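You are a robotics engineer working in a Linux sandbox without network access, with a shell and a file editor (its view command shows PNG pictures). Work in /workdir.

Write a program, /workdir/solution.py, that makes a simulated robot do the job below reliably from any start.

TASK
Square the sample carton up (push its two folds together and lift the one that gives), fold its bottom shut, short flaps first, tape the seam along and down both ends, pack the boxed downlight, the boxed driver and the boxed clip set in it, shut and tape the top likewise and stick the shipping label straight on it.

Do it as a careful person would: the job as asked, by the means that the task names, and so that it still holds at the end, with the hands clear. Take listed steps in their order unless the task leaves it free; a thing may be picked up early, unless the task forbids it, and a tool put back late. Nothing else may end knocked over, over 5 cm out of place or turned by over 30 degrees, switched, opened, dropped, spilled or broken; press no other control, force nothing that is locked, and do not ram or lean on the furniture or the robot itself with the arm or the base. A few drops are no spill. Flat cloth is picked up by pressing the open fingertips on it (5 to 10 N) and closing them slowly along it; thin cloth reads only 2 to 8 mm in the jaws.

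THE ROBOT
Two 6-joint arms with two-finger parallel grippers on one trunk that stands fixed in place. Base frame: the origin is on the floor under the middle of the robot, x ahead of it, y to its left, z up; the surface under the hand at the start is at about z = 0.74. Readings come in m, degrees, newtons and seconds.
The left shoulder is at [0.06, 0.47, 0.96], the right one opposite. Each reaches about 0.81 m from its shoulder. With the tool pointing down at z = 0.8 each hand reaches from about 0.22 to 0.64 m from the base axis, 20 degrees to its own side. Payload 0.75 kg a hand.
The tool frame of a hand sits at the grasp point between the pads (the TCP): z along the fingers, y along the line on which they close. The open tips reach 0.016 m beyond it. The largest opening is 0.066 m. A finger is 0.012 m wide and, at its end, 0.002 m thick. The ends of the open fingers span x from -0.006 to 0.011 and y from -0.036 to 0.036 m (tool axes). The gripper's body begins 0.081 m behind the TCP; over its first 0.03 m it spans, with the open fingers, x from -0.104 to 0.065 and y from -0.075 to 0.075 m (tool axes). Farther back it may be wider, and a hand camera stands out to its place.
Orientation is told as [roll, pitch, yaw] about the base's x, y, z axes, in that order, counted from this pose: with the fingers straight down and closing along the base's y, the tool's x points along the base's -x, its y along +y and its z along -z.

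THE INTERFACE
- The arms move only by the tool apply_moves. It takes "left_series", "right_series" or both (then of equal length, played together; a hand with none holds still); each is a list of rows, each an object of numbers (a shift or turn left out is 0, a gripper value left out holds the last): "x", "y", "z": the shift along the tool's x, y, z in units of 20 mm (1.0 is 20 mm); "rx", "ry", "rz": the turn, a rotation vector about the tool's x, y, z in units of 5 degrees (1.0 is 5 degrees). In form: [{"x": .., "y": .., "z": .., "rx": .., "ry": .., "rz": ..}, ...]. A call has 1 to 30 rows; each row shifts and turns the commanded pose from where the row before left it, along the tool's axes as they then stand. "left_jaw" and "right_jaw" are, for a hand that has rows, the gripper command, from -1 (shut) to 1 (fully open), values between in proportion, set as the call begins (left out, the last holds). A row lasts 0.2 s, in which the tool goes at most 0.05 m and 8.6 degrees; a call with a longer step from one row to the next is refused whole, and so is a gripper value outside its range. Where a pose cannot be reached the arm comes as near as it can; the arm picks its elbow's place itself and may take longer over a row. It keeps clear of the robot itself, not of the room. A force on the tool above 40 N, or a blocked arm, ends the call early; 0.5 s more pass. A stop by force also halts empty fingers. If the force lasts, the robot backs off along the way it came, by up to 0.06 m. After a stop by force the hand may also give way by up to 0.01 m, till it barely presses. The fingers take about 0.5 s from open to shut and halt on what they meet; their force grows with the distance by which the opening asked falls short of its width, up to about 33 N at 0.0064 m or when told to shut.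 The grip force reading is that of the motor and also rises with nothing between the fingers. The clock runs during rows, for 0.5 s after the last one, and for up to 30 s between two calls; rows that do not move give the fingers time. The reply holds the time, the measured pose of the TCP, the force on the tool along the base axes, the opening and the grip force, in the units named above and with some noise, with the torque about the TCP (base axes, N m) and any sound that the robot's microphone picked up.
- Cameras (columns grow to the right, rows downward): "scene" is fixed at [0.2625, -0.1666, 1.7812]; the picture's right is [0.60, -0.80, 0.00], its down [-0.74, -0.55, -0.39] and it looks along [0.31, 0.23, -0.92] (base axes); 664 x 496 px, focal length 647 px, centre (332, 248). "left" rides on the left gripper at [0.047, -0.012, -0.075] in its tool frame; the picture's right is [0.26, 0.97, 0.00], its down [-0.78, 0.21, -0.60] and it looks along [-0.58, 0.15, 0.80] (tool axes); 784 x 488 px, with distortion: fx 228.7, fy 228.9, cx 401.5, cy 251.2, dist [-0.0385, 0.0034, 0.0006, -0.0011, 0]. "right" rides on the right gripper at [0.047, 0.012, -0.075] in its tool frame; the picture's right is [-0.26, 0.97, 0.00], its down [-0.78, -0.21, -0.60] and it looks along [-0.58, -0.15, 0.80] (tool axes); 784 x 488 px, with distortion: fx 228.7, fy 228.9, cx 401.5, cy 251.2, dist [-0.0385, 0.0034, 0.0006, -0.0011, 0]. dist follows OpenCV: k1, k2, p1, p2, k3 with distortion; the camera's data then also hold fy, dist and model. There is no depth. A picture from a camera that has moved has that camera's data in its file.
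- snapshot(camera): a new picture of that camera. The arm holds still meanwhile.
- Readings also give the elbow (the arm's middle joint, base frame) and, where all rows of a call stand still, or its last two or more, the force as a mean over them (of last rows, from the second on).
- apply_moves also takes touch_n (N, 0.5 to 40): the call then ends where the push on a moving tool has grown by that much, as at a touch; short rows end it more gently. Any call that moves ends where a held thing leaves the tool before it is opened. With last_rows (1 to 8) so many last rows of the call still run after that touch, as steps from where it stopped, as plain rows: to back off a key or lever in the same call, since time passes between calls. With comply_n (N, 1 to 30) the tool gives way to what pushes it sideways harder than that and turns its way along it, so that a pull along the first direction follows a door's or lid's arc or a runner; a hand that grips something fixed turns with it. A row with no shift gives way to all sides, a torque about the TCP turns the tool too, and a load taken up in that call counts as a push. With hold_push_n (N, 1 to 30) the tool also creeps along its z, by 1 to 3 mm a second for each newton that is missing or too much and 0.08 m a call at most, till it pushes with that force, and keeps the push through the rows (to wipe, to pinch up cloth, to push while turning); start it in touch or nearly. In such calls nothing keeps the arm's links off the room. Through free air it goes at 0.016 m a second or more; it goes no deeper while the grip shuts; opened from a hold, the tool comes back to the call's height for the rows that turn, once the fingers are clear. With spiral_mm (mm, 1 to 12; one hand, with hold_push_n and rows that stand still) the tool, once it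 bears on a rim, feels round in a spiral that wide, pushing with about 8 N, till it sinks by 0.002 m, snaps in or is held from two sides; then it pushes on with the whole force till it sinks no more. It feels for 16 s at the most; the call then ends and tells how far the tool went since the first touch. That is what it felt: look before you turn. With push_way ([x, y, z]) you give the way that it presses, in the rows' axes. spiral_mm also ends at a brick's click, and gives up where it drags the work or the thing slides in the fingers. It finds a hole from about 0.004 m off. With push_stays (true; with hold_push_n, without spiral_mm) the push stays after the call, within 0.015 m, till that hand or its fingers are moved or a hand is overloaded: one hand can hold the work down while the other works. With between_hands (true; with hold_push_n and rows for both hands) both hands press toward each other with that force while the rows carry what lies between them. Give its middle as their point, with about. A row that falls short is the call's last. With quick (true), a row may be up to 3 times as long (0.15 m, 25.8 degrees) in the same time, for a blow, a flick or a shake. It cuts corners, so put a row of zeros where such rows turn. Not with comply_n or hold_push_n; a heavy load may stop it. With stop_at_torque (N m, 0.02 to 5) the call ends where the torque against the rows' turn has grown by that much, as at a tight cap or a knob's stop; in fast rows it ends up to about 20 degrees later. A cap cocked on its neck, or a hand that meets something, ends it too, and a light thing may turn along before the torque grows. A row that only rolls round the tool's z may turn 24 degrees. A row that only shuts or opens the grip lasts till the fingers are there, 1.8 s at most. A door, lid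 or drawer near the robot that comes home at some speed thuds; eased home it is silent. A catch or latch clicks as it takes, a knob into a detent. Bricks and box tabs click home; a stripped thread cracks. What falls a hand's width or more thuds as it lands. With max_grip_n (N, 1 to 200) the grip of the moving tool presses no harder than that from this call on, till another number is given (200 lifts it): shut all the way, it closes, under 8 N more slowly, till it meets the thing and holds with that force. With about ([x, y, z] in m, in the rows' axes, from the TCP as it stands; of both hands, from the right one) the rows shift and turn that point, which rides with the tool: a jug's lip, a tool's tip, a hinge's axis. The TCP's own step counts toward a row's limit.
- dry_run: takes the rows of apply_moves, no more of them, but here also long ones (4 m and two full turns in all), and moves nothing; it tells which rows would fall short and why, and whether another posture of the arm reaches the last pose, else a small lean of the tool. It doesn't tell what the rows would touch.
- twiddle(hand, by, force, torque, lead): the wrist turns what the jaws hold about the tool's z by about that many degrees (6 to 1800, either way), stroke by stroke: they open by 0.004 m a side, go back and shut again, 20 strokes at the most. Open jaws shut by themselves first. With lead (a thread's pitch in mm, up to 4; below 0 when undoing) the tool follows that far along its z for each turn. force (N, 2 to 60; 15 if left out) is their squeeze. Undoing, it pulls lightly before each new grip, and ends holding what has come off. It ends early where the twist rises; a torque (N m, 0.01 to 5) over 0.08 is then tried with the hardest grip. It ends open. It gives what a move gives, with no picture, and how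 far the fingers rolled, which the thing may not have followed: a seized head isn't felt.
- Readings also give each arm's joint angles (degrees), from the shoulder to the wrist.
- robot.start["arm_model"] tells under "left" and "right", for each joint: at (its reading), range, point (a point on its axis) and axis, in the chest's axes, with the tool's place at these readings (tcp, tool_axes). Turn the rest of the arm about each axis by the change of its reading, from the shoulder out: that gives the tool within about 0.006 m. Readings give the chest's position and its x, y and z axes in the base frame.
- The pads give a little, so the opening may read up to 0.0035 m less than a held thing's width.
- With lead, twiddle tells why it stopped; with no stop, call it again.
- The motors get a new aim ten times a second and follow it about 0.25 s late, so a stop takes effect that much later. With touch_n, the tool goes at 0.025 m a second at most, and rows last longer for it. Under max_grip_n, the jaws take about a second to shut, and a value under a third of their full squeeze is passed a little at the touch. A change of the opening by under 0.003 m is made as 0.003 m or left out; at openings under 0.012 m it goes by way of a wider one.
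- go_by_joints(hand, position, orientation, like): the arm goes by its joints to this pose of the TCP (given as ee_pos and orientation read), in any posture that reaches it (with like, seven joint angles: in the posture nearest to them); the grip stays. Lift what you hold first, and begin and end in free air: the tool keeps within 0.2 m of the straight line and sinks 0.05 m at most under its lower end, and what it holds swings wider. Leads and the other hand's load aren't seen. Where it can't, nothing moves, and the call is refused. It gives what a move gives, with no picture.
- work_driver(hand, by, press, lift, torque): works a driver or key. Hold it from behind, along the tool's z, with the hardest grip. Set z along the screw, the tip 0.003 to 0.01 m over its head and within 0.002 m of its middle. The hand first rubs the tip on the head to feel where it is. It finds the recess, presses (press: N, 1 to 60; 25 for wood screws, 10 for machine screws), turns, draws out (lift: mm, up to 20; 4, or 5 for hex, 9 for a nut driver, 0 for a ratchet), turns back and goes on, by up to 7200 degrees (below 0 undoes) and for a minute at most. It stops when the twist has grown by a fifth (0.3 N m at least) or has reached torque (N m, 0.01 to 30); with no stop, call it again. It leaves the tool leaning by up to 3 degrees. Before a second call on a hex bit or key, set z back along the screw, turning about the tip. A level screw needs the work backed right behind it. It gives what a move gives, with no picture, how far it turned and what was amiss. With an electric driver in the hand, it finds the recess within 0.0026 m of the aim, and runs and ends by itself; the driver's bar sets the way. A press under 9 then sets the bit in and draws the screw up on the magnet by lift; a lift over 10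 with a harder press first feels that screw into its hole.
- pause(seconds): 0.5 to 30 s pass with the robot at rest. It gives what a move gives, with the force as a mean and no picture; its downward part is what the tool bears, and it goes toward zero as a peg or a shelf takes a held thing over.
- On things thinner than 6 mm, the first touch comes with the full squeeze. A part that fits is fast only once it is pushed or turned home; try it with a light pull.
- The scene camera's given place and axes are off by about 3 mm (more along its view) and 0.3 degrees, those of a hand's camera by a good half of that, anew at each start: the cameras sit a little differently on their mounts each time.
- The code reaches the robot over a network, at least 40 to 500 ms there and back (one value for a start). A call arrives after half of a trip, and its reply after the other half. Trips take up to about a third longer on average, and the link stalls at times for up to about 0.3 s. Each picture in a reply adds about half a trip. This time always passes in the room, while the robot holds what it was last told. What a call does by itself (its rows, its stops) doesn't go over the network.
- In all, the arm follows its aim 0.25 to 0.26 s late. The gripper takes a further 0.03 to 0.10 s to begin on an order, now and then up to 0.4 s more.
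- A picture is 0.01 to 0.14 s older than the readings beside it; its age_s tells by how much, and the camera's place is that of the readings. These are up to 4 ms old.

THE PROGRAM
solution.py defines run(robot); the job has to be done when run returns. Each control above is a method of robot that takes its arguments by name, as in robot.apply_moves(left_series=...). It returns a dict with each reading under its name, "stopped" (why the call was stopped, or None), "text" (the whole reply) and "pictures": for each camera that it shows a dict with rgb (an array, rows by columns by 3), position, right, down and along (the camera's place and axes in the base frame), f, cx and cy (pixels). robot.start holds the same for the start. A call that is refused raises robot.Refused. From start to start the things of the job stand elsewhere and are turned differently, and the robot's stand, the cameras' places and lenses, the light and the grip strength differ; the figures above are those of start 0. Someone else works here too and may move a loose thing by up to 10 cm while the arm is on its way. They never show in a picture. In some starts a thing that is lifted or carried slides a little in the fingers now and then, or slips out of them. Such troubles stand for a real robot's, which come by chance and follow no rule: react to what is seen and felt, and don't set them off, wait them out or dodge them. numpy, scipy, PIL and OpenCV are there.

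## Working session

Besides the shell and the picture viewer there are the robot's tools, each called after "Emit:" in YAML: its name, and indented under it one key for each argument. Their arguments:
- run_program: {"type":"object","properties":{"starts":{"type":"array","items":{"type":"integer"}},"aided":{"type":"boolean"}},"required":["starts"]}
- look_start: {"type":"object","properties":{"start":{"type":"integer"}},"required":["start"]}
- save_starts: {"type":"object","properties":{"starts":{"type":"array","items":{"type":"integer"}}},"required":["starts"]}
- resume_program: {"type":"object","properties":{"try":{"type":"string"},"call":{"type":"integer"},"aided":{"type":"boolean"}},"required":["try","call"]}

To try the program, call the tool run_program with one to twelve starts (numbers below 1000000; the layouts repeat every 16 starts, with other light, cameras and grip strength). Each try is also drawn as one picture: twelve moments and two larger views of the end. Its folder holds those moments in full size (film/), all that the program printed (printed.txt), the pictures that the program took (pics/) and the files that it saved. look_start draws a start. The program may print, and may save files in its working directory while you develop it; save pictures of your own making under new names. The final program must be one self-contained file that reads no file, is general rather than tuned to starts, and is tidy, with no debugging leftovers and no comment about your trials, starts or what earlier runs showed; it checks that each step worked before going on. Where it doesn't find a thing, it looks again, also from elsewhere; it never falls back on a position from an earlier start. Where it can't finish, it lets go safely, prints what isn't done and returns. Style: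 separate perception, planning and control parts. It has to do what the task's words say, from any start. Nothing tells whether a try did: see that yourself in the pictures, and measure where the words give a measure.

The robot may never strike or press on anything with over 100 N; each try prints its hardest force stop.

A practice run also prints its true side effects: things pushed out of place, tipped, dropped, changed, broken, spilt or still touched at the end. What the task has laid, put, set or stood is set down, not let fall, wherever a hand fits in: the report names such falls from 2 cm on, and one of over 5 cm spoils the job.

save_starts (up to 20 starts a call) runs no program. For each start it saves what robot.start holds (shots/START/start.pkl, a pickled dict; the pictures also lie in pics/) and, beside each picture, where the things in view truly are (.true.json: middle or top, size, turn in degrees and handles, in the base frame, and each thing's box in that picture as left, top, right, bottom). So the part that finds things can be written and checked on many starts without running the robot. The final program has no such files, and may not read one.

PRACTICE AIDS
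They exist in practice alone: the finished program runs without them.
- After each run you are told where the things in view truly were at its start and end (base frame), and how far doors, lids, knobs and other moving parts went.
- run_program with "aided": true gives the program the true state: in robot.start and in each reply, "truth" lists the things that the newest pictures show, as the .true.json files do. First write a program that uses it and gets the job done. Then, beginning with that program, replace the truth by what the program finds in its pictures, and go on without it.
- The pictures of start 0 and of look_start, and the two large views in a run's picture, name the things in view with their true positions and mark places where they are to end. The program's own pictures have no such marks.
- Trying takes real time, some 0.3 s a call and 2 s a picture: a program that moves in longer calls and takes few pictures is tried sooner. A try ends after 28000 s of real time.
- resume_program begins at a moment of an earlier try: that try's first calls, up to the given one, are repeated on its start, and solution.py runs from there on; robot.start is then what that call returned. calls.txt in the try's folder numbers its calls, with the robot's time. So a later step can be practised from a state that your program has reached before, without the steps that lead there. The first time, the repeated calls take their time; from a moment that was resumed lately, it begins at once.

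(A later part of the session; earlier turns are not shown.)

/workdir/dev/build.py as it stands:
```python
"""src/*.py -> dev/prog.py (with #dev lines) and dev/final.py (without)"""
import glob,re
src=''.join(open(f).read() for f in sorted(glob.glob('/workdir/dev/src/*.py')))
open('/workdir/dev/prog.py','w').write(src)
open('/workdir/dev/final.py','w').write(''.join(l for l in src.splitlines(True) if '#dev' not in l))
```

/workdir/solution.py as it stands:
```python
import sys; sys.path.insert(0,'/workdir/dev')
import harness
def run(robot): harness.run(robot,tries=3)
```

```bash
cd /workdir; cat dev/src/47_plan_tape.py; cat dev/src/50_control.py
```

```text
# ======================================================================================
# Planning: the tape gun. While it is held, the right arm's tool is the gun's frame moved to its roller.
# ======================================================================================

GUN_WEIGHT, GUN_BALANCE, GUN_OPENING = 4.5, np.array([0.02, -0.01, 0.0]), 0.044
GUN_NOSE = np.array([0.147, -0.058, -GUN_HALF_WIDTH])
GUN_LEANS, GUN_SWEEPS = ((7, 7), (10, 7), (13, 7), (13, 3), (16, 0)), (-20, -35, -50, -65)


@dataclass
class GunLift:
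    """How the lying gun is taken up and laid back.

    The hand leans sideways to keep the forearm off its stop, and pitches to allow for the gun's sag. The gun
    rolls up from its side with its nose near the table, and sweeps round meanwhile to spare the wrist.
    """
    gun: Frame
    lean: float
    pitch: float
    sweep: float

    def grip(self, up=0.0):
        tilt = turn(X, self.lean + 50 * up) @ turn(Y, self.pitch - 50 * up)
        return self.gun @ GUN_GRIP.shifted(up * Z).turned(tilt) @ FINGERTIP

    @property
    def hang(self):
        """How the gun hangs in the hand as it is gripped."""
        return np.r_[ZERO, rotvec((turn(X, self.lean) @ turn(Y, self.pitch)).T)]

    def rollers(self):
        def rolled(share, up):
            axes = turn(Z, self.sweep * share) @ self.gun.axes @ turn(Y, 28 * share) @ turn(X, 58 * share)
            return Frame(self.gun.at(GUN_NOSE) + up * Z, axes) @ Frame(ROLLER - GUN_NOSE)

        return [rolled(k / 10, min(0.01, 0.005 * k)) for k in range(11)] + [rolled(1.2, 0.05), rolled(1.45, 0.15)]

    def taking(self):
        """The fingertips' path down to the handle and up with the gun."""
        fingers = gun_as_tool(self.hang, 90).inverse() @ FINGERTIP
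        return [self.grip(0.13), self.grip(0.06)] + [roller @ fingers for roller in self.rollers()]

    def laying(self, hang):
        """The fingertips' path that lays the gun back. It has slid in the jaws, but squares itself as it rolls."""
        held, lying = gun_as_tool(hang), gun_as_tool(self.hang + hang * [1, 0, 0, 0, 0, 0], 90)
        return [roller.shifted(0.002 * Z) @ held.blend(lying, done).inverse() @ FINGERTIP
                for roller, done in zip(self.rollers()[::-1], np.r_[0, 0, np.linspace(0, 1, 11)])]


def gun_as_tool(hang, most=(10, 9, 30)):
    """The roller as the hand's tool. The wrist can make good only so much of each turn of the gun in the jaws."""
    roller = GUN_GRIP.inverse() @ hanging(hang) @ Frame(ROLLER)
    return Frame(roller.origin, GUN_GRIP.axes.T @ spin(np.clip(hang[3:], np.negative(most), most)))


def rolling(x, z, slope, push=(0, 0)):
    """The roller in the carton's frame, z above the shut flaps. The handle rises toward +x with the slope."""
    return Frame([x, 0, LID + z], turn(Z, 180) @ turn(Y, slope) @ np.column_stack([X, Z, -Y]), [push[0], 0, push[1]])


def pried(roller, angle):
    """The aim for a roller that the hand presses on by turning the gun about the grip."""
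    grip = Frame(GUN_GRIP.origin - ROLLER)
    return (roller @ grip @ Frame(axes=turn(Z, angle)) @ grip.inverse()).pushing(roller.push)


WALL_SLOPES = {FAR_END: 110.0, NEAR_END: 35.0}
# Heights on an end wall: where the roller is first pressed on, and between which it then runs.
WALL_RUNS = {FAR_END: (-0.04, -0.051, -0.013), NEAR_END: (-0.018, -0.013, -0.056)}
# How far the roller wanders sideways at the first, second and third press, as the handle shifts in the jaws.
WALL_DRIFTS = {FAR_END: (-0.005, -0.003, -0.003), NEAR_END: (0.008, 0.0, 0.0)}


def on_wall(end, z, pry=0.0, force=0.0, gap=0.0):
    """The roller on the wall at one end of the seam."""
    return pried(rolling(end * (END + ROLLER_RADIUS + gap), z, WALL_SLOPES[end], (-end * force, 0)), end * pry)


def on_top(x, force=0.0, gap=0.0, slope=80.0):
    """The roller on the seam. At this slope it lies right under the grip, so the push does not pry."""
    return rolling(x, ROLLER_RADIUS + gap, slope, (0, -force))


def plan_leaving_seam():
    """Up from the far wall and back over the carton. The gun leans, so that the wrist stays bent."""
    return [rolling(x, 0.06, slope).shifted(y * Y).turned(turn(X, lean))
            for x, y, slope, lean in ((END + 0.04, 0, 50, -20), (0.0, 0.08, 75, -20), (-0.08, 0.16, 70, 0))]


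def holding_aside(force=0.0, up=0.0):
    """The open left fingertips on the far flap, leaning out of the gun's way."""
    return Frame([0.03, -0.064, LID + 0.003 + up], leaning(-90, 30, 270), -force * Z)


def plan_end_views(carton, end):
    """Poses from which the hand at that end of the seam sees the tape on the wall and on the top."""
    eyes = [carton.frame.at([end * out, -end * aside, LID + up]) for out, aside, up in ((0.26, 0.17, 0.15), (0.24, 0.07, 0.14))]
    return [peering(eye, carton.frame.at([end * END, 0.0, LID]), 120 + 45 * end) for eye in eyes]


# ======================================================================================
# Control
# ======================================================================================

ROW_TIME, MOST_ROWS, FAST = 0.2, 30, 0.24


class Arm:
    """One arm: where it truly is, where it is meant to be, and the command that gets it there.

    The joints are springs with friction. A command therefore lies beyond the aim by what they give
    under the arm's weight, the load and the force to exert, plus a trim learnt in free air.
    """
    STIFFNESS = np.array([88.0, 250.0, 245.0, 58.0, 100.0, 35.0])
    STICTION = np.array([0.23, 0.49, 0.43, 0.11, 0.09, 0.22])
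    SAG_AT_WRIST = np.array([0.0, 1.45, 1.25, 0.0, 0.0, 0.0])
    SAG_AT_TCP = np.array([0.0, 0.65, 0.8, 2.4, 1.6, 0.0])

    def __init__(self, hand, calibration, reply):
        self.hand, self.calibration = hand, calibration
        self.trim, self.heading = np.zeros(6), np.zeros(6)
        self.note(reply)
        self.give_up_aim()
        self.unload()

    def unload(self):
        self.tool, self.load, self.weight, self.weight_centre = FINGERTIP, None, 0.0, ZERO

    def note(self, reply):
        """Takes in the readings. The pose is read more finely than the joints, and so refines them."""
        axes = Rotation.from_euler("xyz", reply[self.hand + "_orientation"], degrees=True).as_matrix() @ DOWN
        self.reading = Frame(reply[self.hand + "_ee_pos"], axes)
        joints = np.delete(reply[self.hand + "_joint angles"], 2)
        posture = Posture(self.hand, joints)
        miss = posture.tcp.offset_to(self.reading)
        scale = np.array([1e4] * 3 + [math.degrees(20)] * 3)
        slope = posture.jacobian(posture.tcp.origin) * scale[:, None] * math.radians(1)
        miss = np.r_[miss[:3], np.radians(miss[3:])] * scale
        self.joints = joints + np.linalg.solve(slope.T @ slope + np.eye(6) / 0.05 ** 2, slope.T @ miss)
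        self.opening = reply[self.hand + "_opening"]
        self.force = np.array(reply[self.hand + "_wrist_force"])
        self.torque = np.array(reply[self.hand + "_ft_torque"])

    def give_up_aim(self):
        self.command, self.planned, self.push, self.twist = self.reading, self.joints, ZERO, ZERO

    @property
    def parked(self):
        return norm(self.planned - PARKED) < 5

    @property
    def tcp(self):
        return self.calibration.true_tcp(self.hand, self.joints)

    @property
    def pose(self):
        return self.tcp @ self.tool

    @property
    def aim(self):
        return (self.calibration.true_tcp(self.hand, self.planned) @ self.tool).pushing(self.push, self.twist)

    def course(self, frames, start=None, margin=1.0):
        """The joint readings at which the tool stands in each of some closely spaced frames."""
        offsets, foot, _ = self.calibration.of_arm(self.hand)
        tcps = [(frame @ self.tool.inverse()).shifted(-foot) for frame in frames]
        start = self.planned if start is None else start
        return [joints - offsets for joints in trace(self.hand, start + offsets, tcps, margin)]

    def spare(self, frames, start=None):
        """The least that the joints keep from their stops, and the wrist from straight, along a path."""
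        try:
            path = ([self.aim] if start is None else []) + list(frames)
            course = self.course(densify([path], 0.03)[0], start, -30)
        except OutOfReach:
            return -math.inf
        bend = np.sign((self.planned if start is None else start)[4])
        offsets = self.calibration.of_arm(self.hand)[0]
        return min(min(joint_margin(joints), joint_margin(joints + offsets), bend * joints[4]) for joints in course)

    def can_follow(self, frames, margin=4.0):
        return self.spare(frames) >= margin

    def can_hurry(self, way, then=()):
        """Whether the tool can go a way fast with no sudden swing of a joint, and then follow a path."""
        try:
            course = self.course(densify([[self.aim] + way], FAST * ROW_TIME)[0])
        except OutOfReach:
            return False
        return np.abs(np.diff([self.planned] + course, axis=0)).max() < 35 and self.can_follow(way + list(then))

    def postures(self, frame):
        """The joint readings that put the tool in a frame: with the wrist bent as usual, and flipped."""
        offsets, foot, _ = self.calibration.of_arm(self.hand)
        return [joints - offsets for joints in joint_solutions(self.hand, (frame @ self.tool.inverse()).shifted(-foot))]

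    def best_spare(self, frames):
        return max((self.spare(frames[:1] + frames, joints) for joints in self.postures(frames[0])), default=-math.inf)

    def posture_for(self, frames):
        """The joint readings at the first frame from which the arm follows the rest with most to spare."""
        path = list(frames[:1]) + list(frames)
        options = [(self.spare(path, joints), joints) for joints in self.postures(path[0])]
        spare, joints = max(options, key=lambda option: option[0], default=(0.0, None))
        DEV.log("   postures", options) if spare < 1 else None  #dev
        if spare < 1:
            raise OutOfReach(f"no posture of the {self.hand} arm suits the path from {np.round(path[0].origin, 2)}")
        return joints

    def springs(self, joints, push, twist):
        """By how much the joints give under the load and while the tool exerts a force and a torque."""
        posture = Posture(self.hand, joints + self.calibration.of_arm(self.hand)[0])
        torque = posture.jacobian((posture.tcp @ self.tool).origin).T @ np.r_[push, twist]
        torque += self.weight * posture.jacobian(posture.tcp.at(self.weight_centre))[2]
        return (np.degrees(torque / self.STIFFNESS) + self.SAG_AT_WRIST * posture.jacobian(posture.wrist)[2]
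                + self.SAG_AT_TCP * posture.jacobian(posture.tcp.origin)[2])

    def lead(self, joints, push=ZERO, twist=ZERO):
        """Makes these joints the aim, and gives the joints to command for it."""
        sprung = joints + self.springs(joints, push, twist)
        step = sprung - self.planned - self.springs(self.planned, self.push, self.twist)
        self.heading = np.where(np.abs(step) > 0.02, np.sign(step), self.heading)
        self.planned, self.push, self.twist = joints, push, twist
        led = sprung + self.STICTION * self.heading + self.trim
        self.led = np.clip(led, *JOINT_RANGES.T)  #dev
        return np.clip(led, *JOINT_RANGES.T)

    def correct(self):
        """Trims away what the arm now misses its aim by. For free air only."""
        miss = self.planned - self.joints
        self.trim = np.clip(self.trim + 0.9 * miss, -2.0, 2.0)
        self.heading = np.where(np.abs(miss) > 0.03, np.sign(miss), self.heading)

    def row(self, command):
        change = Frame().offset_to(self.command.inverse() @ command)
        self.command = command
        return dict(zip(("x", "y", "z", "rx", "ry", "rz"), map(float, change / ([0.02] * 3 + [5.0] * 3))))


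class Rig:
    """Both arms and the cameras. All moves are given as true frames of the hands' tools."""

    def __init__(self, robot):
        self.robot, self.calibration = robot, Calibration()
        self.arms = {hand: Arm(hand, self.calibration, robot.start) for hand in HANDS}
        self.left, self.right = self.arms.values()
        self.heard, self.at_rest = [], True

    def call(self, name, **arguments):
        try:
            reply = getattr(self.robot, name)(**arguments)
        except self.robot.Refused as refusal:
            raise OutOfReach(str(refusal)) from refusal
        for arm in self.arms.values():
            arm.note(reply)
        self.at_rest = name == "pause"
        if reply.get("heard"):
            self.heard.append(str(reply["heard"]))
        return reply

    def times_heard(self, sound):
        return sum(heard.count(sound) for heard in self.heard)

    def look(self, camera):
        if not self.at_rest:
            self.wait(0.9)
        picture = self.robot.snapshot(camera=camera)["pictures"][camera]
        view = View(camera, picture, {hand: (arm.joints, arm.opening) for hand, arm in self.arms.items()})
        DEV.saw(self, view)  #dev
        return self.calibration.correct(view)

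    def look_around(self, *hands):
        """Views from the scene camera, from the parked hands and from the named ones."""
        return [self.look(camera) for camera in ("scene",) + HANDS
                if camera not in HANDS or camera in hands or self.arms[camera].parked]

    def wait(self, seconds):
        while seconds > 0:
            self.call("pause", seconds=min(seconds, 30))
            seconds -= 30

    def move(self, speed=0.15, settle=False, jaws=None, **paths):
        """Takes each named hand's tool through its frames, the hands in step. Jaws are given as openings."""
        arms = [self.arms[hand] for hand in paths]
        dense = densify([[arm.aim] + list(paths[arm.hand]) for arm in arms], speed * ROW_TIME)
        courses = [arm.course(frames) for arm, frames in zip(arms, dense)]
        commands = [[Posture(arm.hand, arm.lead(joints, frame.push, frame.twist)).tcp for joints, frame in zip(course, frames)]
                    for arm, course, frames in zip(arms, courses, dense)]
        self.play(arms, [rest + rest[-1:] * (3 if settle else 1) for rest in commands], jaws or {})
        DEV.moved(self, arms, settle)  #dev
        if settle:
            self.settle(*paths)

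    def play(self, arms, commands, jaws):
        """Sends commanded poses as rows. It goes on where only something has slid off a hand that carries nothing."""
        while commands[0]:
            commands, done = densify([[arm.command] + rest for arm, rest in zip(arms, commands)], 0.048, 8.2), MOST_ROWS
            series = {arm.hand + "_series": [arm.row(command) for command in rest[:done]] for arm, rest in zip(arms, commands)}
            series.update({hand + "_jaw": 2 * opening / WIDEST - 1 for hand, opening in jaws.items()})
            stop = self.call("apply_moves", **series)["stopped"]
            slid = stop and re.search(r"row (\d+) \((\w+) hand\): the held thing left", stop)
            if slid and self.arms[slid[2]] in arms and not self.arms[slid[2]].load:
                done = int(slid[1]) - 1
                self.take_up(arms)
            else:
                self.check(stop, arms)
            commands = [rest[done:] for rest in commands]

    def take_up(self, moving):
        """A stop drops the commands of both arms. One that stood pressing on something does so again."""
        for arm in self.arms.values():
            dropped, arm.command = arm.command, arm.reading
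            if arm not in moving and arm.push.any():
                self.call("apply_moves", **{arm.hand + "_series": [
                    arm.row(command) for command in densify([[arm.reading, dropped, dropped]], 0.01)[0]]})

    def check(self, stop, moving):
        if stop:
            self.take_up(moving)
            for arm in moving:
                arm.give_up_aim()
            raise Trouble(f"a move was stopped: {stop}")

    def settle(self, *hands):
        """Brings hands that stand in free air onto their aims."""
        for most in (0.025, 0.012, 0.012):
            misses = {arm: arm.pose.offset_to(arm.aim) for arm in map(self.arms.get, hands)}
            off = [arm for arm, miss in misses.items() if norm(miss[:3]) > 0.001 or norm(miss[3:]) > 1]
            for arm in off:
                DEV.log("   SETTLE", arm.hand, most, misses[arm][:3] * 1000, arm.force) if norm(misses[arm][:3]) > 0.5 * most else None  #dev
                if norm(misses[arm][:3]) > most:
                    arm.trim = np.zeros(6)
                    raise Trouble(f"the {arm.hand} hand is held up by something")
                arm.correct()
            if off:
                self.move(**{arm.hand: [arm.aim] * 3 for arm in off})

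    def press(self, way, **aims):
        """Brings tools up against surfaces with their aims' forces; gives how much farther that way each one lay.
        The force rises at the last, so that friction in the joints does not eat it up if the surface gives."""
        farther = dict.fromkeys(aims, 0.0)
        for _ in range(2):
            self.move(**{hand: [aim.shifted(farther[hand] * way).pushing(aim.push - ease * way) for ease in (2, 0, 0)]
                         for hand, aim in aims.items()}, speed=0.02)
            farther = {hand: (self.arms[hand].pose.origin - aim.origin) @ way for hand, aim in aims.items()}
        return farther

    def swing(self, hand, joints):
        """Takes an arm to these joint readings by its joints, which may bend the wrist the other way.
        Where the robot finds no way there, it goes in stages."""
        try:
            self.go_by_joints(self.arms[hand], joints)
        except OutOfReach:
            for stage in np.linspace(self.arms[hand].joints, joints, 4)[1:]:
                self.go_by_joints(self.arms[hand], stage)

    def go_by_joints(self, arm, joints):
        arm.trim = np.zeros(6)
        led = arm.lead(np.array(joints, float))
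        command = Posture(arm.hand, led).tcp
        orientation = Rotation.from_matrix(command.axes @ DOWN).as_euler("xyz", degrees=True)
        try:
            reply = self.call("go_by_joints", hand=arm.hand, position=command.origin.tolist(),
                              orientation=orientation.tolist(), like=np.insert(led, 2, 0.0).tolist())
        except OutOfReach:
            arm.planned = arm.joints
            raise
        arm.command = command
        self.check(reply["stopped"], [arm])

    def grip(self, hand, opening):
        """Sets the jaws and waits for them."""
        self.call("apply_moves", **{hand + "_series": [{}] * 4, hand + "_jaw": 2 * opening / WIDEST - 1})
```

```bash
cd /workdir; python3 dev/build.py; cp dev/final.py solution.py; wc solution.py; cat dev/l.sh dev/tl.sh dev/logs.sh
```

```text
  2813  16207 137213 solution.py
#!/bin/bash
# l.sh RUN from to [pattern] [width]
grep -v postures /workdir/runs/$1/log.txt | sed -E 's/np.float64//g; s/ +/ /g; s/\[ /[/g; s/ \]/]/g' | awk -F/ -v a=$2 -v b=$3 '$1>=a && $1<=b' | grep -E "${4:-.}" | cut -c1-${5:-220}
#!/bin/bash
# tl.sh RUN_startN : compact taping log
/workdir/dev/l.sh $1 ${2:-0} ${3:-9000} " G |before tape|before again| seam |TROUBLE" 190 | grep -v "G back" | sed -E 's/ aim \[[^]]*\]//; s/ box .*//; s/ est \[[^]]*\]//; s/ turn \[[^]]*\]//; s/ F \[[^]]*\]//; s/ op [0-9.]+//; s/^[0-9]+\/[0-9]+ G//; s/ true//; s/ rips / r/; s/pry /p/; s/ z -[0-9]+ p/ p/; s/(p[0-9]+ r[0-9]+) \[.*tw/\1/; s/(seen [^[]*|ready |run [^[]*|top [^[]*|third [^[]*|end [^[]*)(\[[^]]*\]).*/\1\2/; s/ run -[0-9]+//; /seam/!s/\[-?[0-9]+ (-?[0-9]+ -?[0-9]+)\]/(\1)/; s/^[0-9]+\/[0-9]+ +seam/\nSEAM/; s/ 100/ +/g; s/\[100/[+/g; s/\[\+( \+){22}\]/top/' | tr '\n' '|' | sed 's/=== MARK before/\n/g; s/|SEAM/\n   SEAM/g'; echo
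#!/bin/bash
# logs.sh RUN [grep-pattern] [width]
for d in $(ls -d /workdir/runs/${1}*); do echo "## $(basename $d)"; grep -E "${2:-.}" $d/log.txt | sed -E 's/np.float64//g; s/ +/ /g; s/\[ /[/g; s/ \]/]/g; s#/workdir/dev/##g' | cut -c1-${3:-230}; done
```

Emit:
run_program:
  starts: [101]

```text
start 101: the program ran to its end; ended at 1894 s after 777 calls; force stops 0; side effects: none; picture: runs/096_start101/film.png
truly, at the start (base frame, m): sample carton middle [0.375, 0.131, 0.742], turned -90.0 degrees; boxed downlight middle [0.588, 0.186, 0.761], turned -106.0 degrees; sample carton inside top [0.33, 0.131, 0.828], turned -90.0 degrees; boxed driver middle [0.493, 0.364, 0.756], turned 97.0 degrees; boxed clip set middle [0.281, 0.358, 0.755], turned -4.0 degrees; shipping label middle [0.61, -0.154, 0.815], turned -90.0 degrees; sample carton back wall middle [0.375, -0.039, 0.752], turned to 178.0 degrees (shut 90.0, open 0.0); sample carton back bottom flap middle [0.281, -0.039, 0.752], turned to 0.0 degrees (shut 90.0, open 0.0); sample carton back top flap middle [0.469, -0.039, 0.752], turned to 0.0 degrees (shut 90.0, open 0.0); sample carton front bottom flap middle [0.281, 0.131, 0.742], turned to 0.0 degrees (shut 90.0, open 0.0); sample carton left wall middle [0.375, 0.166, 0.749], turned to 2.0 degrees (shut 90.0, open 0.0); sample carton left bottom flap middle [0.285, 0.166, 0.749], turned to 0.0 degrees (shut 90.0, open 0.0); sample carton front top flap middle [0.469, 0.131, 0.742], turned to 0.0 degrees (shut 90.0, open 0.0); sample carton left top flap middle [0.465, 0.166, 0.749], turned to 0.0 degrees (shut 90.0, open 0.0); red tape gun middle [0.399, -0.307, 0.769], turned 5.0 degrees; label feeder middle [0.636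, -0.154, 0.777], turned -90.0 degrees
truly, at the end (base frame, m): sample carton middle [0.347, -0.064, 0.792], turned 151.0 degrees; shipping label middle [0.366, -0.023, 0.845], turned -119.0 degrees; red tape gun middle [0.401, -0.302, 0.769], turned 6.0 degrees
truly, parts that move: sample carton back wall turns from 90 (shut) to 0 (open) degrees: 178 at the start, 45 to 178 on the way, 92.1 at the end; sample carton back bottom flap turns from 90 (shut) to 0 (open) degrees: 0 at the start, -0.1 to 90.4 on the way, 90 at the end; sample carton back top flap turns from 90 (shut) to 0 (open) degrees: 0 at the start, -3.2 to 90.3 on the way, 89.8 at the end; sample carton front bottom flap turns from 90 (shut) to 0 (open) degrees: 0 at the start, -0.2 to 90.4 on the way, 90 at the end; sample carton left wall turns from 90 (shut) to 0 (open) degrees: 2 at the start, 2 to 135 on the way, 87.9 at the end; sample carton left bottom flap turns from 90 (shut) to 0 (open) degrees: 0 at the start, 0 to 153.2 on the way, 89.7 at the end; sample carton front top flap turns from 90 (shut) to 0 (open) degrees: 0 at the start, -3.1 to 90.3 on the way, 90 at the end; sample carton left top flap turns from 90 (shut) to 0 (open) degrees: 0 at the start, 0 to 124.4 on the way, 89.8 at the end
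The carton is packed, taped and labelled.
```

View /workdir/runs/096_start101/film.png

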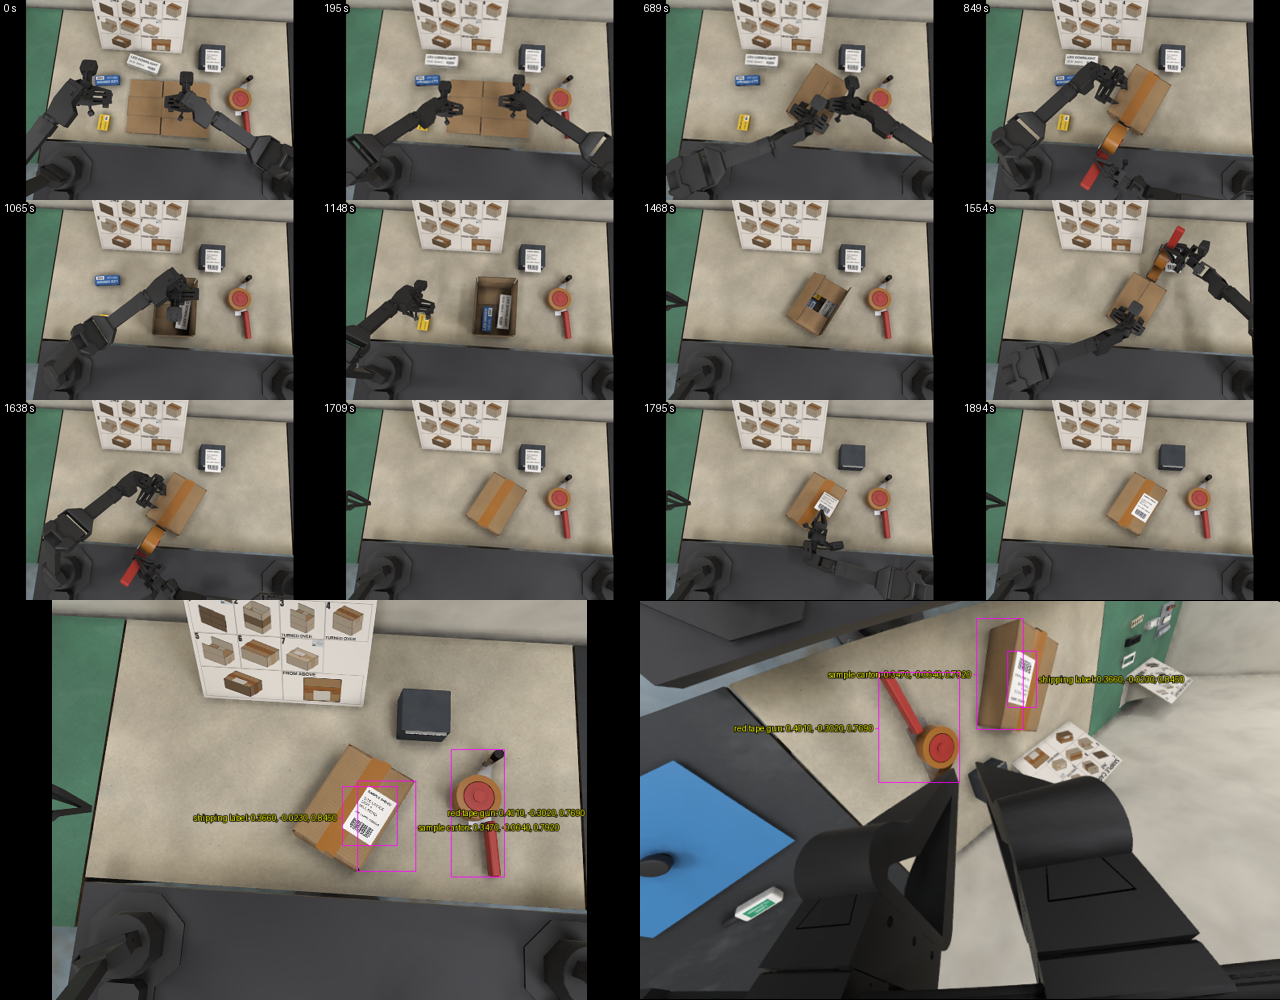

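```bash
cd /workdir; for s in 14 15 4 17; do echo "## $s"; dev/tl.sh 095_start$s; done
```

```text
## 14
307/753 
 tape| ready (11 -39)| p12 r1 -0.71| seen 4 -39 (7 -43)| r2 (6 -47)| r2 (6 -19)| on top 2 (4 8)| third r3 (5 8)| end r7 (6 8)| ready (-4 -18)| p12 r1 1.00| seen -1 -32 (4 -30)| r1 (3 -23)| r2 (4 -57)|
   SEAM [58 + +] top [96 90 97]|439/990 
 again [-1]| ready (4 -40)| p15 r1 -0.81| seen 1 -34 (-8 -41)| r1 (-9 -54)| r1 (-8 -24)| on top 1 (2 8)| third r3 (-1 9)| end r7 (-6 9)|
   SEAM [56 + +] top [99 83 94]|557/1208 
 again [-1]| ready (2 -43)| p18 r1 -0.80| seen 15 -33 (-8 -46)| ready (-2 -41)| p21 r0 -1.01| seen 34 -22 (-5 -44)| ready (-2 -41)| p9 r1 -0.73| seen 7 -29 (-8 -38)| r2 (-8 -53)| r2 (-7 -23)| on top 0 (1 10)| third r3 (1 9)| end r7 (-1 10)|
   SEAM [58 + +] [+ + 99 + + + + + + + + + + + + + + + + + + + +] [+ 88 94]|705/1477 
 again [-1]|960/2054 
 tape| ready (7 -40)| p9 r1 -0.60| seen -20 -39 (-18 -41)| ready (3 -40)| p21 r0 -0.97| seen -4 -37 (-6 -37)| r1 (-8 -47)| r2 (-6 -18)| on top 1 (5 10)| third r3 (6 10)| end r7 (2 10)| ready (-4 -18)| p9 r1 0.91| seen 19 -28 (26 -25)| ready (-2 -15)| p9 r0 1.41| seen -13 -14 (-2 -10)| ready (-1 -16)| p9 r1 0.43| seen -10 9 (-3 12)|
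   SEAM [+ + +] top [96 49 +]|1133/2353 
 again [1]| on top 3 (1 8)| third r3 (3 9)| end r7 (-4 9)| ready (-13 -14)| p21 r0 1.12| seen 26 -17 (25 -13)| ready (-4 -14)| p9 r2 0.40| seen -2 7 (-7 10)| ready (-1 -17)| p9 r1 1.67| seen 1 -17 (-2 -12)| r2 (-2 19)| r2 (10 10)|
   SEAM [+ + +] top [97 48 +]|1286/2626 
 again [1]| on top 3 (1 8)| third r3 (3 9)| end r7 (-2 9)| ready (-11 -15)| p15 r1 0.95| seen 16 -26 (20 -23)| ready (-1 -15)| p9 r1 1.49| seen 1 -18 (-4 -14)| r2 (-3 19)| r2 (7 11)|
   SEAM [+ + +] top [97 + +]|
## 15
84/129 TROUBLE Trouble a move was stopped: stopped in row 4 (left hand): the held thing left the tool; the commanded pose is now the measured one make_room:2286 <genexpr>:2286 set_aside:2305|321/707 
 tape| ready (7 -41)| p9 r1 -0.66| seen -10 -41 (-4 -44)| r1 (-4 -46)| r1 (-3 -20)| on top 1 (4 8)| third r3 (4 8)| end r7 (1 9)| ready (-11 -12)| p9 r1 1.00| seen 4 -24 (17 -22)| r2 (16 -16)| r3 (13 -52)|
   SEAM [57 58 +] top [99 99 96]|450/919 
 again [-1]| ready (3 -42)| p15 r1 -0.88| seen 1 -41 (0 -45)| r1 (-2 -48)| r1 (1 -16)| on top 2 (-1 8)| third r3 (-1 8)| end r7 (-7 9)|
   SEAM [+ + +] top [99 94 98]|824/1644 
 tape| ready (7 -42)| p12 r1 -0.72| seen -4 -42 (-5 -44)| r1 (-8 -47)| r1 (-9 -19)| on top 3 (5 8)| third r3 (8 9)| end r8 (2 9)| ready (-2 -15)| p18 r1 1.10| seen 14 -27 (15 -21)| ready (-3 -14)| p9 r1 0.89| seen -2 -4 (-6 2)| r1 (-5 20)| r1 (-7 9)|
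   SEAM [58 60 +] top [+ 47 +]|965/1876 
 again [-1, 1]| ready (5 -42)| p9 r1 -0.83| seen 4 -46 (1 -47)| r1 (1 -47)| r2 (1 -18)| on top 3 (3 9)| third r3 (3 9)| end r7 (1 9)| ready (-3 -16)| p18 r1 1.13| seen 17 -27 (13 -21)| ready (-10 -13)| p9 r0 1.53| seen -8 -18 (-10 -13)| r1 (-13 22)| r1 (-17 10)|
   SEAM [+ + +] top [+ 47 +]|1115/2129 
 again [1]| on top 3 (6 9)| third r3 (6 9)| end r7 (-1 9)| ready (-8 -15)| p21 r0 1.14| seen 34 -21 (34 -15)| ready (1 -12)| p9 r1 1.56| seen 3 -13 (-4 -8)| r2 (0 24)| r2 (12 10)|
   SEAM [+ + +] top [+ 46 +]|1246/2356 
 again [1]|
## 4
326/795 
 tape| ready (5 -40)| p9 r1 -1.09| seen 6 -37 (4 -39)| r2 (2 -45)| r3 (4 -15)| on top 1 (2 8)| third r3 (5 8)| end r7 (1 8)| ready (-9 -16)| p9 r1 1.16| seen -5 -22 (1 -20)| r1 (9 -8)| r2 (9 -41)|
   SEAM [+ + +] [+ 99 + + + + + + + + + + + + + + + + + + + + +] [93 88 48]|458/1035 
 again [1]| on top 0 (0 8)| third r3 (0 8)| end r7 (2 9)| ready (-12 -18)| p9 r1 1.14| seen -4 -24 (2 -23)| r2 (6 -12)| r3 (4 -46)|
   SEAM [+ + +] top [95 93 85]|832/1853 
 tape| ready (6 -40)| p9 r1 -0.94| seen 0 -40 (4 -40)| r1 (5 -41)| r2 (3 -13)| on top 2 (2 10)| third r3 (3 10)| end r8 (7 2)| ready (-6 -15)| p9 r1 1.19| seen -4 -15 (-1 -11)| r2 (4 11)| r3 (6 10)|
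   SEAM [+ + +] top [96 56 97]|965/2094 
 again [1]| on top 2 (-1 8)| third r3 (3 8)| end r7 (2 8)| ready (-5 -16)| p9 r1 1.04| seen 2 -21 (13 -18)| r1 (34 10)| r1 (27 9)|
   SEAM [+ + +] top [98 55 99]|1080/2317 
 again [1]| on top 2 (5 9)| third r3 (5 9)| end r7 (4 8)| ready (-11 -10)| p9 r1 0.99| seen 4 -17 (22 -15)| r2 (30 11)| r2 (28 11)|
   SEAM [+ + +] top [99 55 99]|1199/2545 
 again [1]|
## 17
290/729 
 tape| ready (8 -39)| p9 r2 -0.92| seen 2 -42 (9 -41)| r3 (11 -44)| r4 (12 -14)| on top 2 (4 9)| third r3 (6 8)| end r7 (-5 9)| ready (-15 -19)| p12 r1 1.09| seen -2 -21 (-7 -24)| r2 (-8 -19)| r3 (-8 -56)|
   SEAM [+ + +] top [30 64 83]|421/967 
 again [1]| on top 2 (-1 9)| third r3 (1 8)| end r7 (-1 8)| ready (-34 -33)| p21 r1 1.05| seen -11 -27 (-8 -27)| r1 (-6 -12)| r2 (-8 -48)|
   SEAM [+ + +] top [29 51 62]|542/1195 
 again [1]| on top 2 (-1 9)| third r3 (2 8)| end r7 (-3 8)| ready (-19 -19)| p9 r1 0.87| seen -2 -28 (0 -29)| r2 (1 -17)| r3 (1 -53)|
   SEAM [+ + +] top [33 44 76]|660/1419 
 again [1]|920/2012 
 tape| ready (9 -39)| p9 r1 -0.85| seen 5 -41 (8 -41)| r2 (6 -43)| r3 (6 -14)| on top 3 (2 8)| third r3 (5 8)| end r8 (0 9)| ready (-8 -15)| p12 r1 1.11| seen -8 -27 (-7 -25)| r2 (-6 -16)| r3 (-5 -52)|
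   SEAM [+ + +] top [+ + +]|
```

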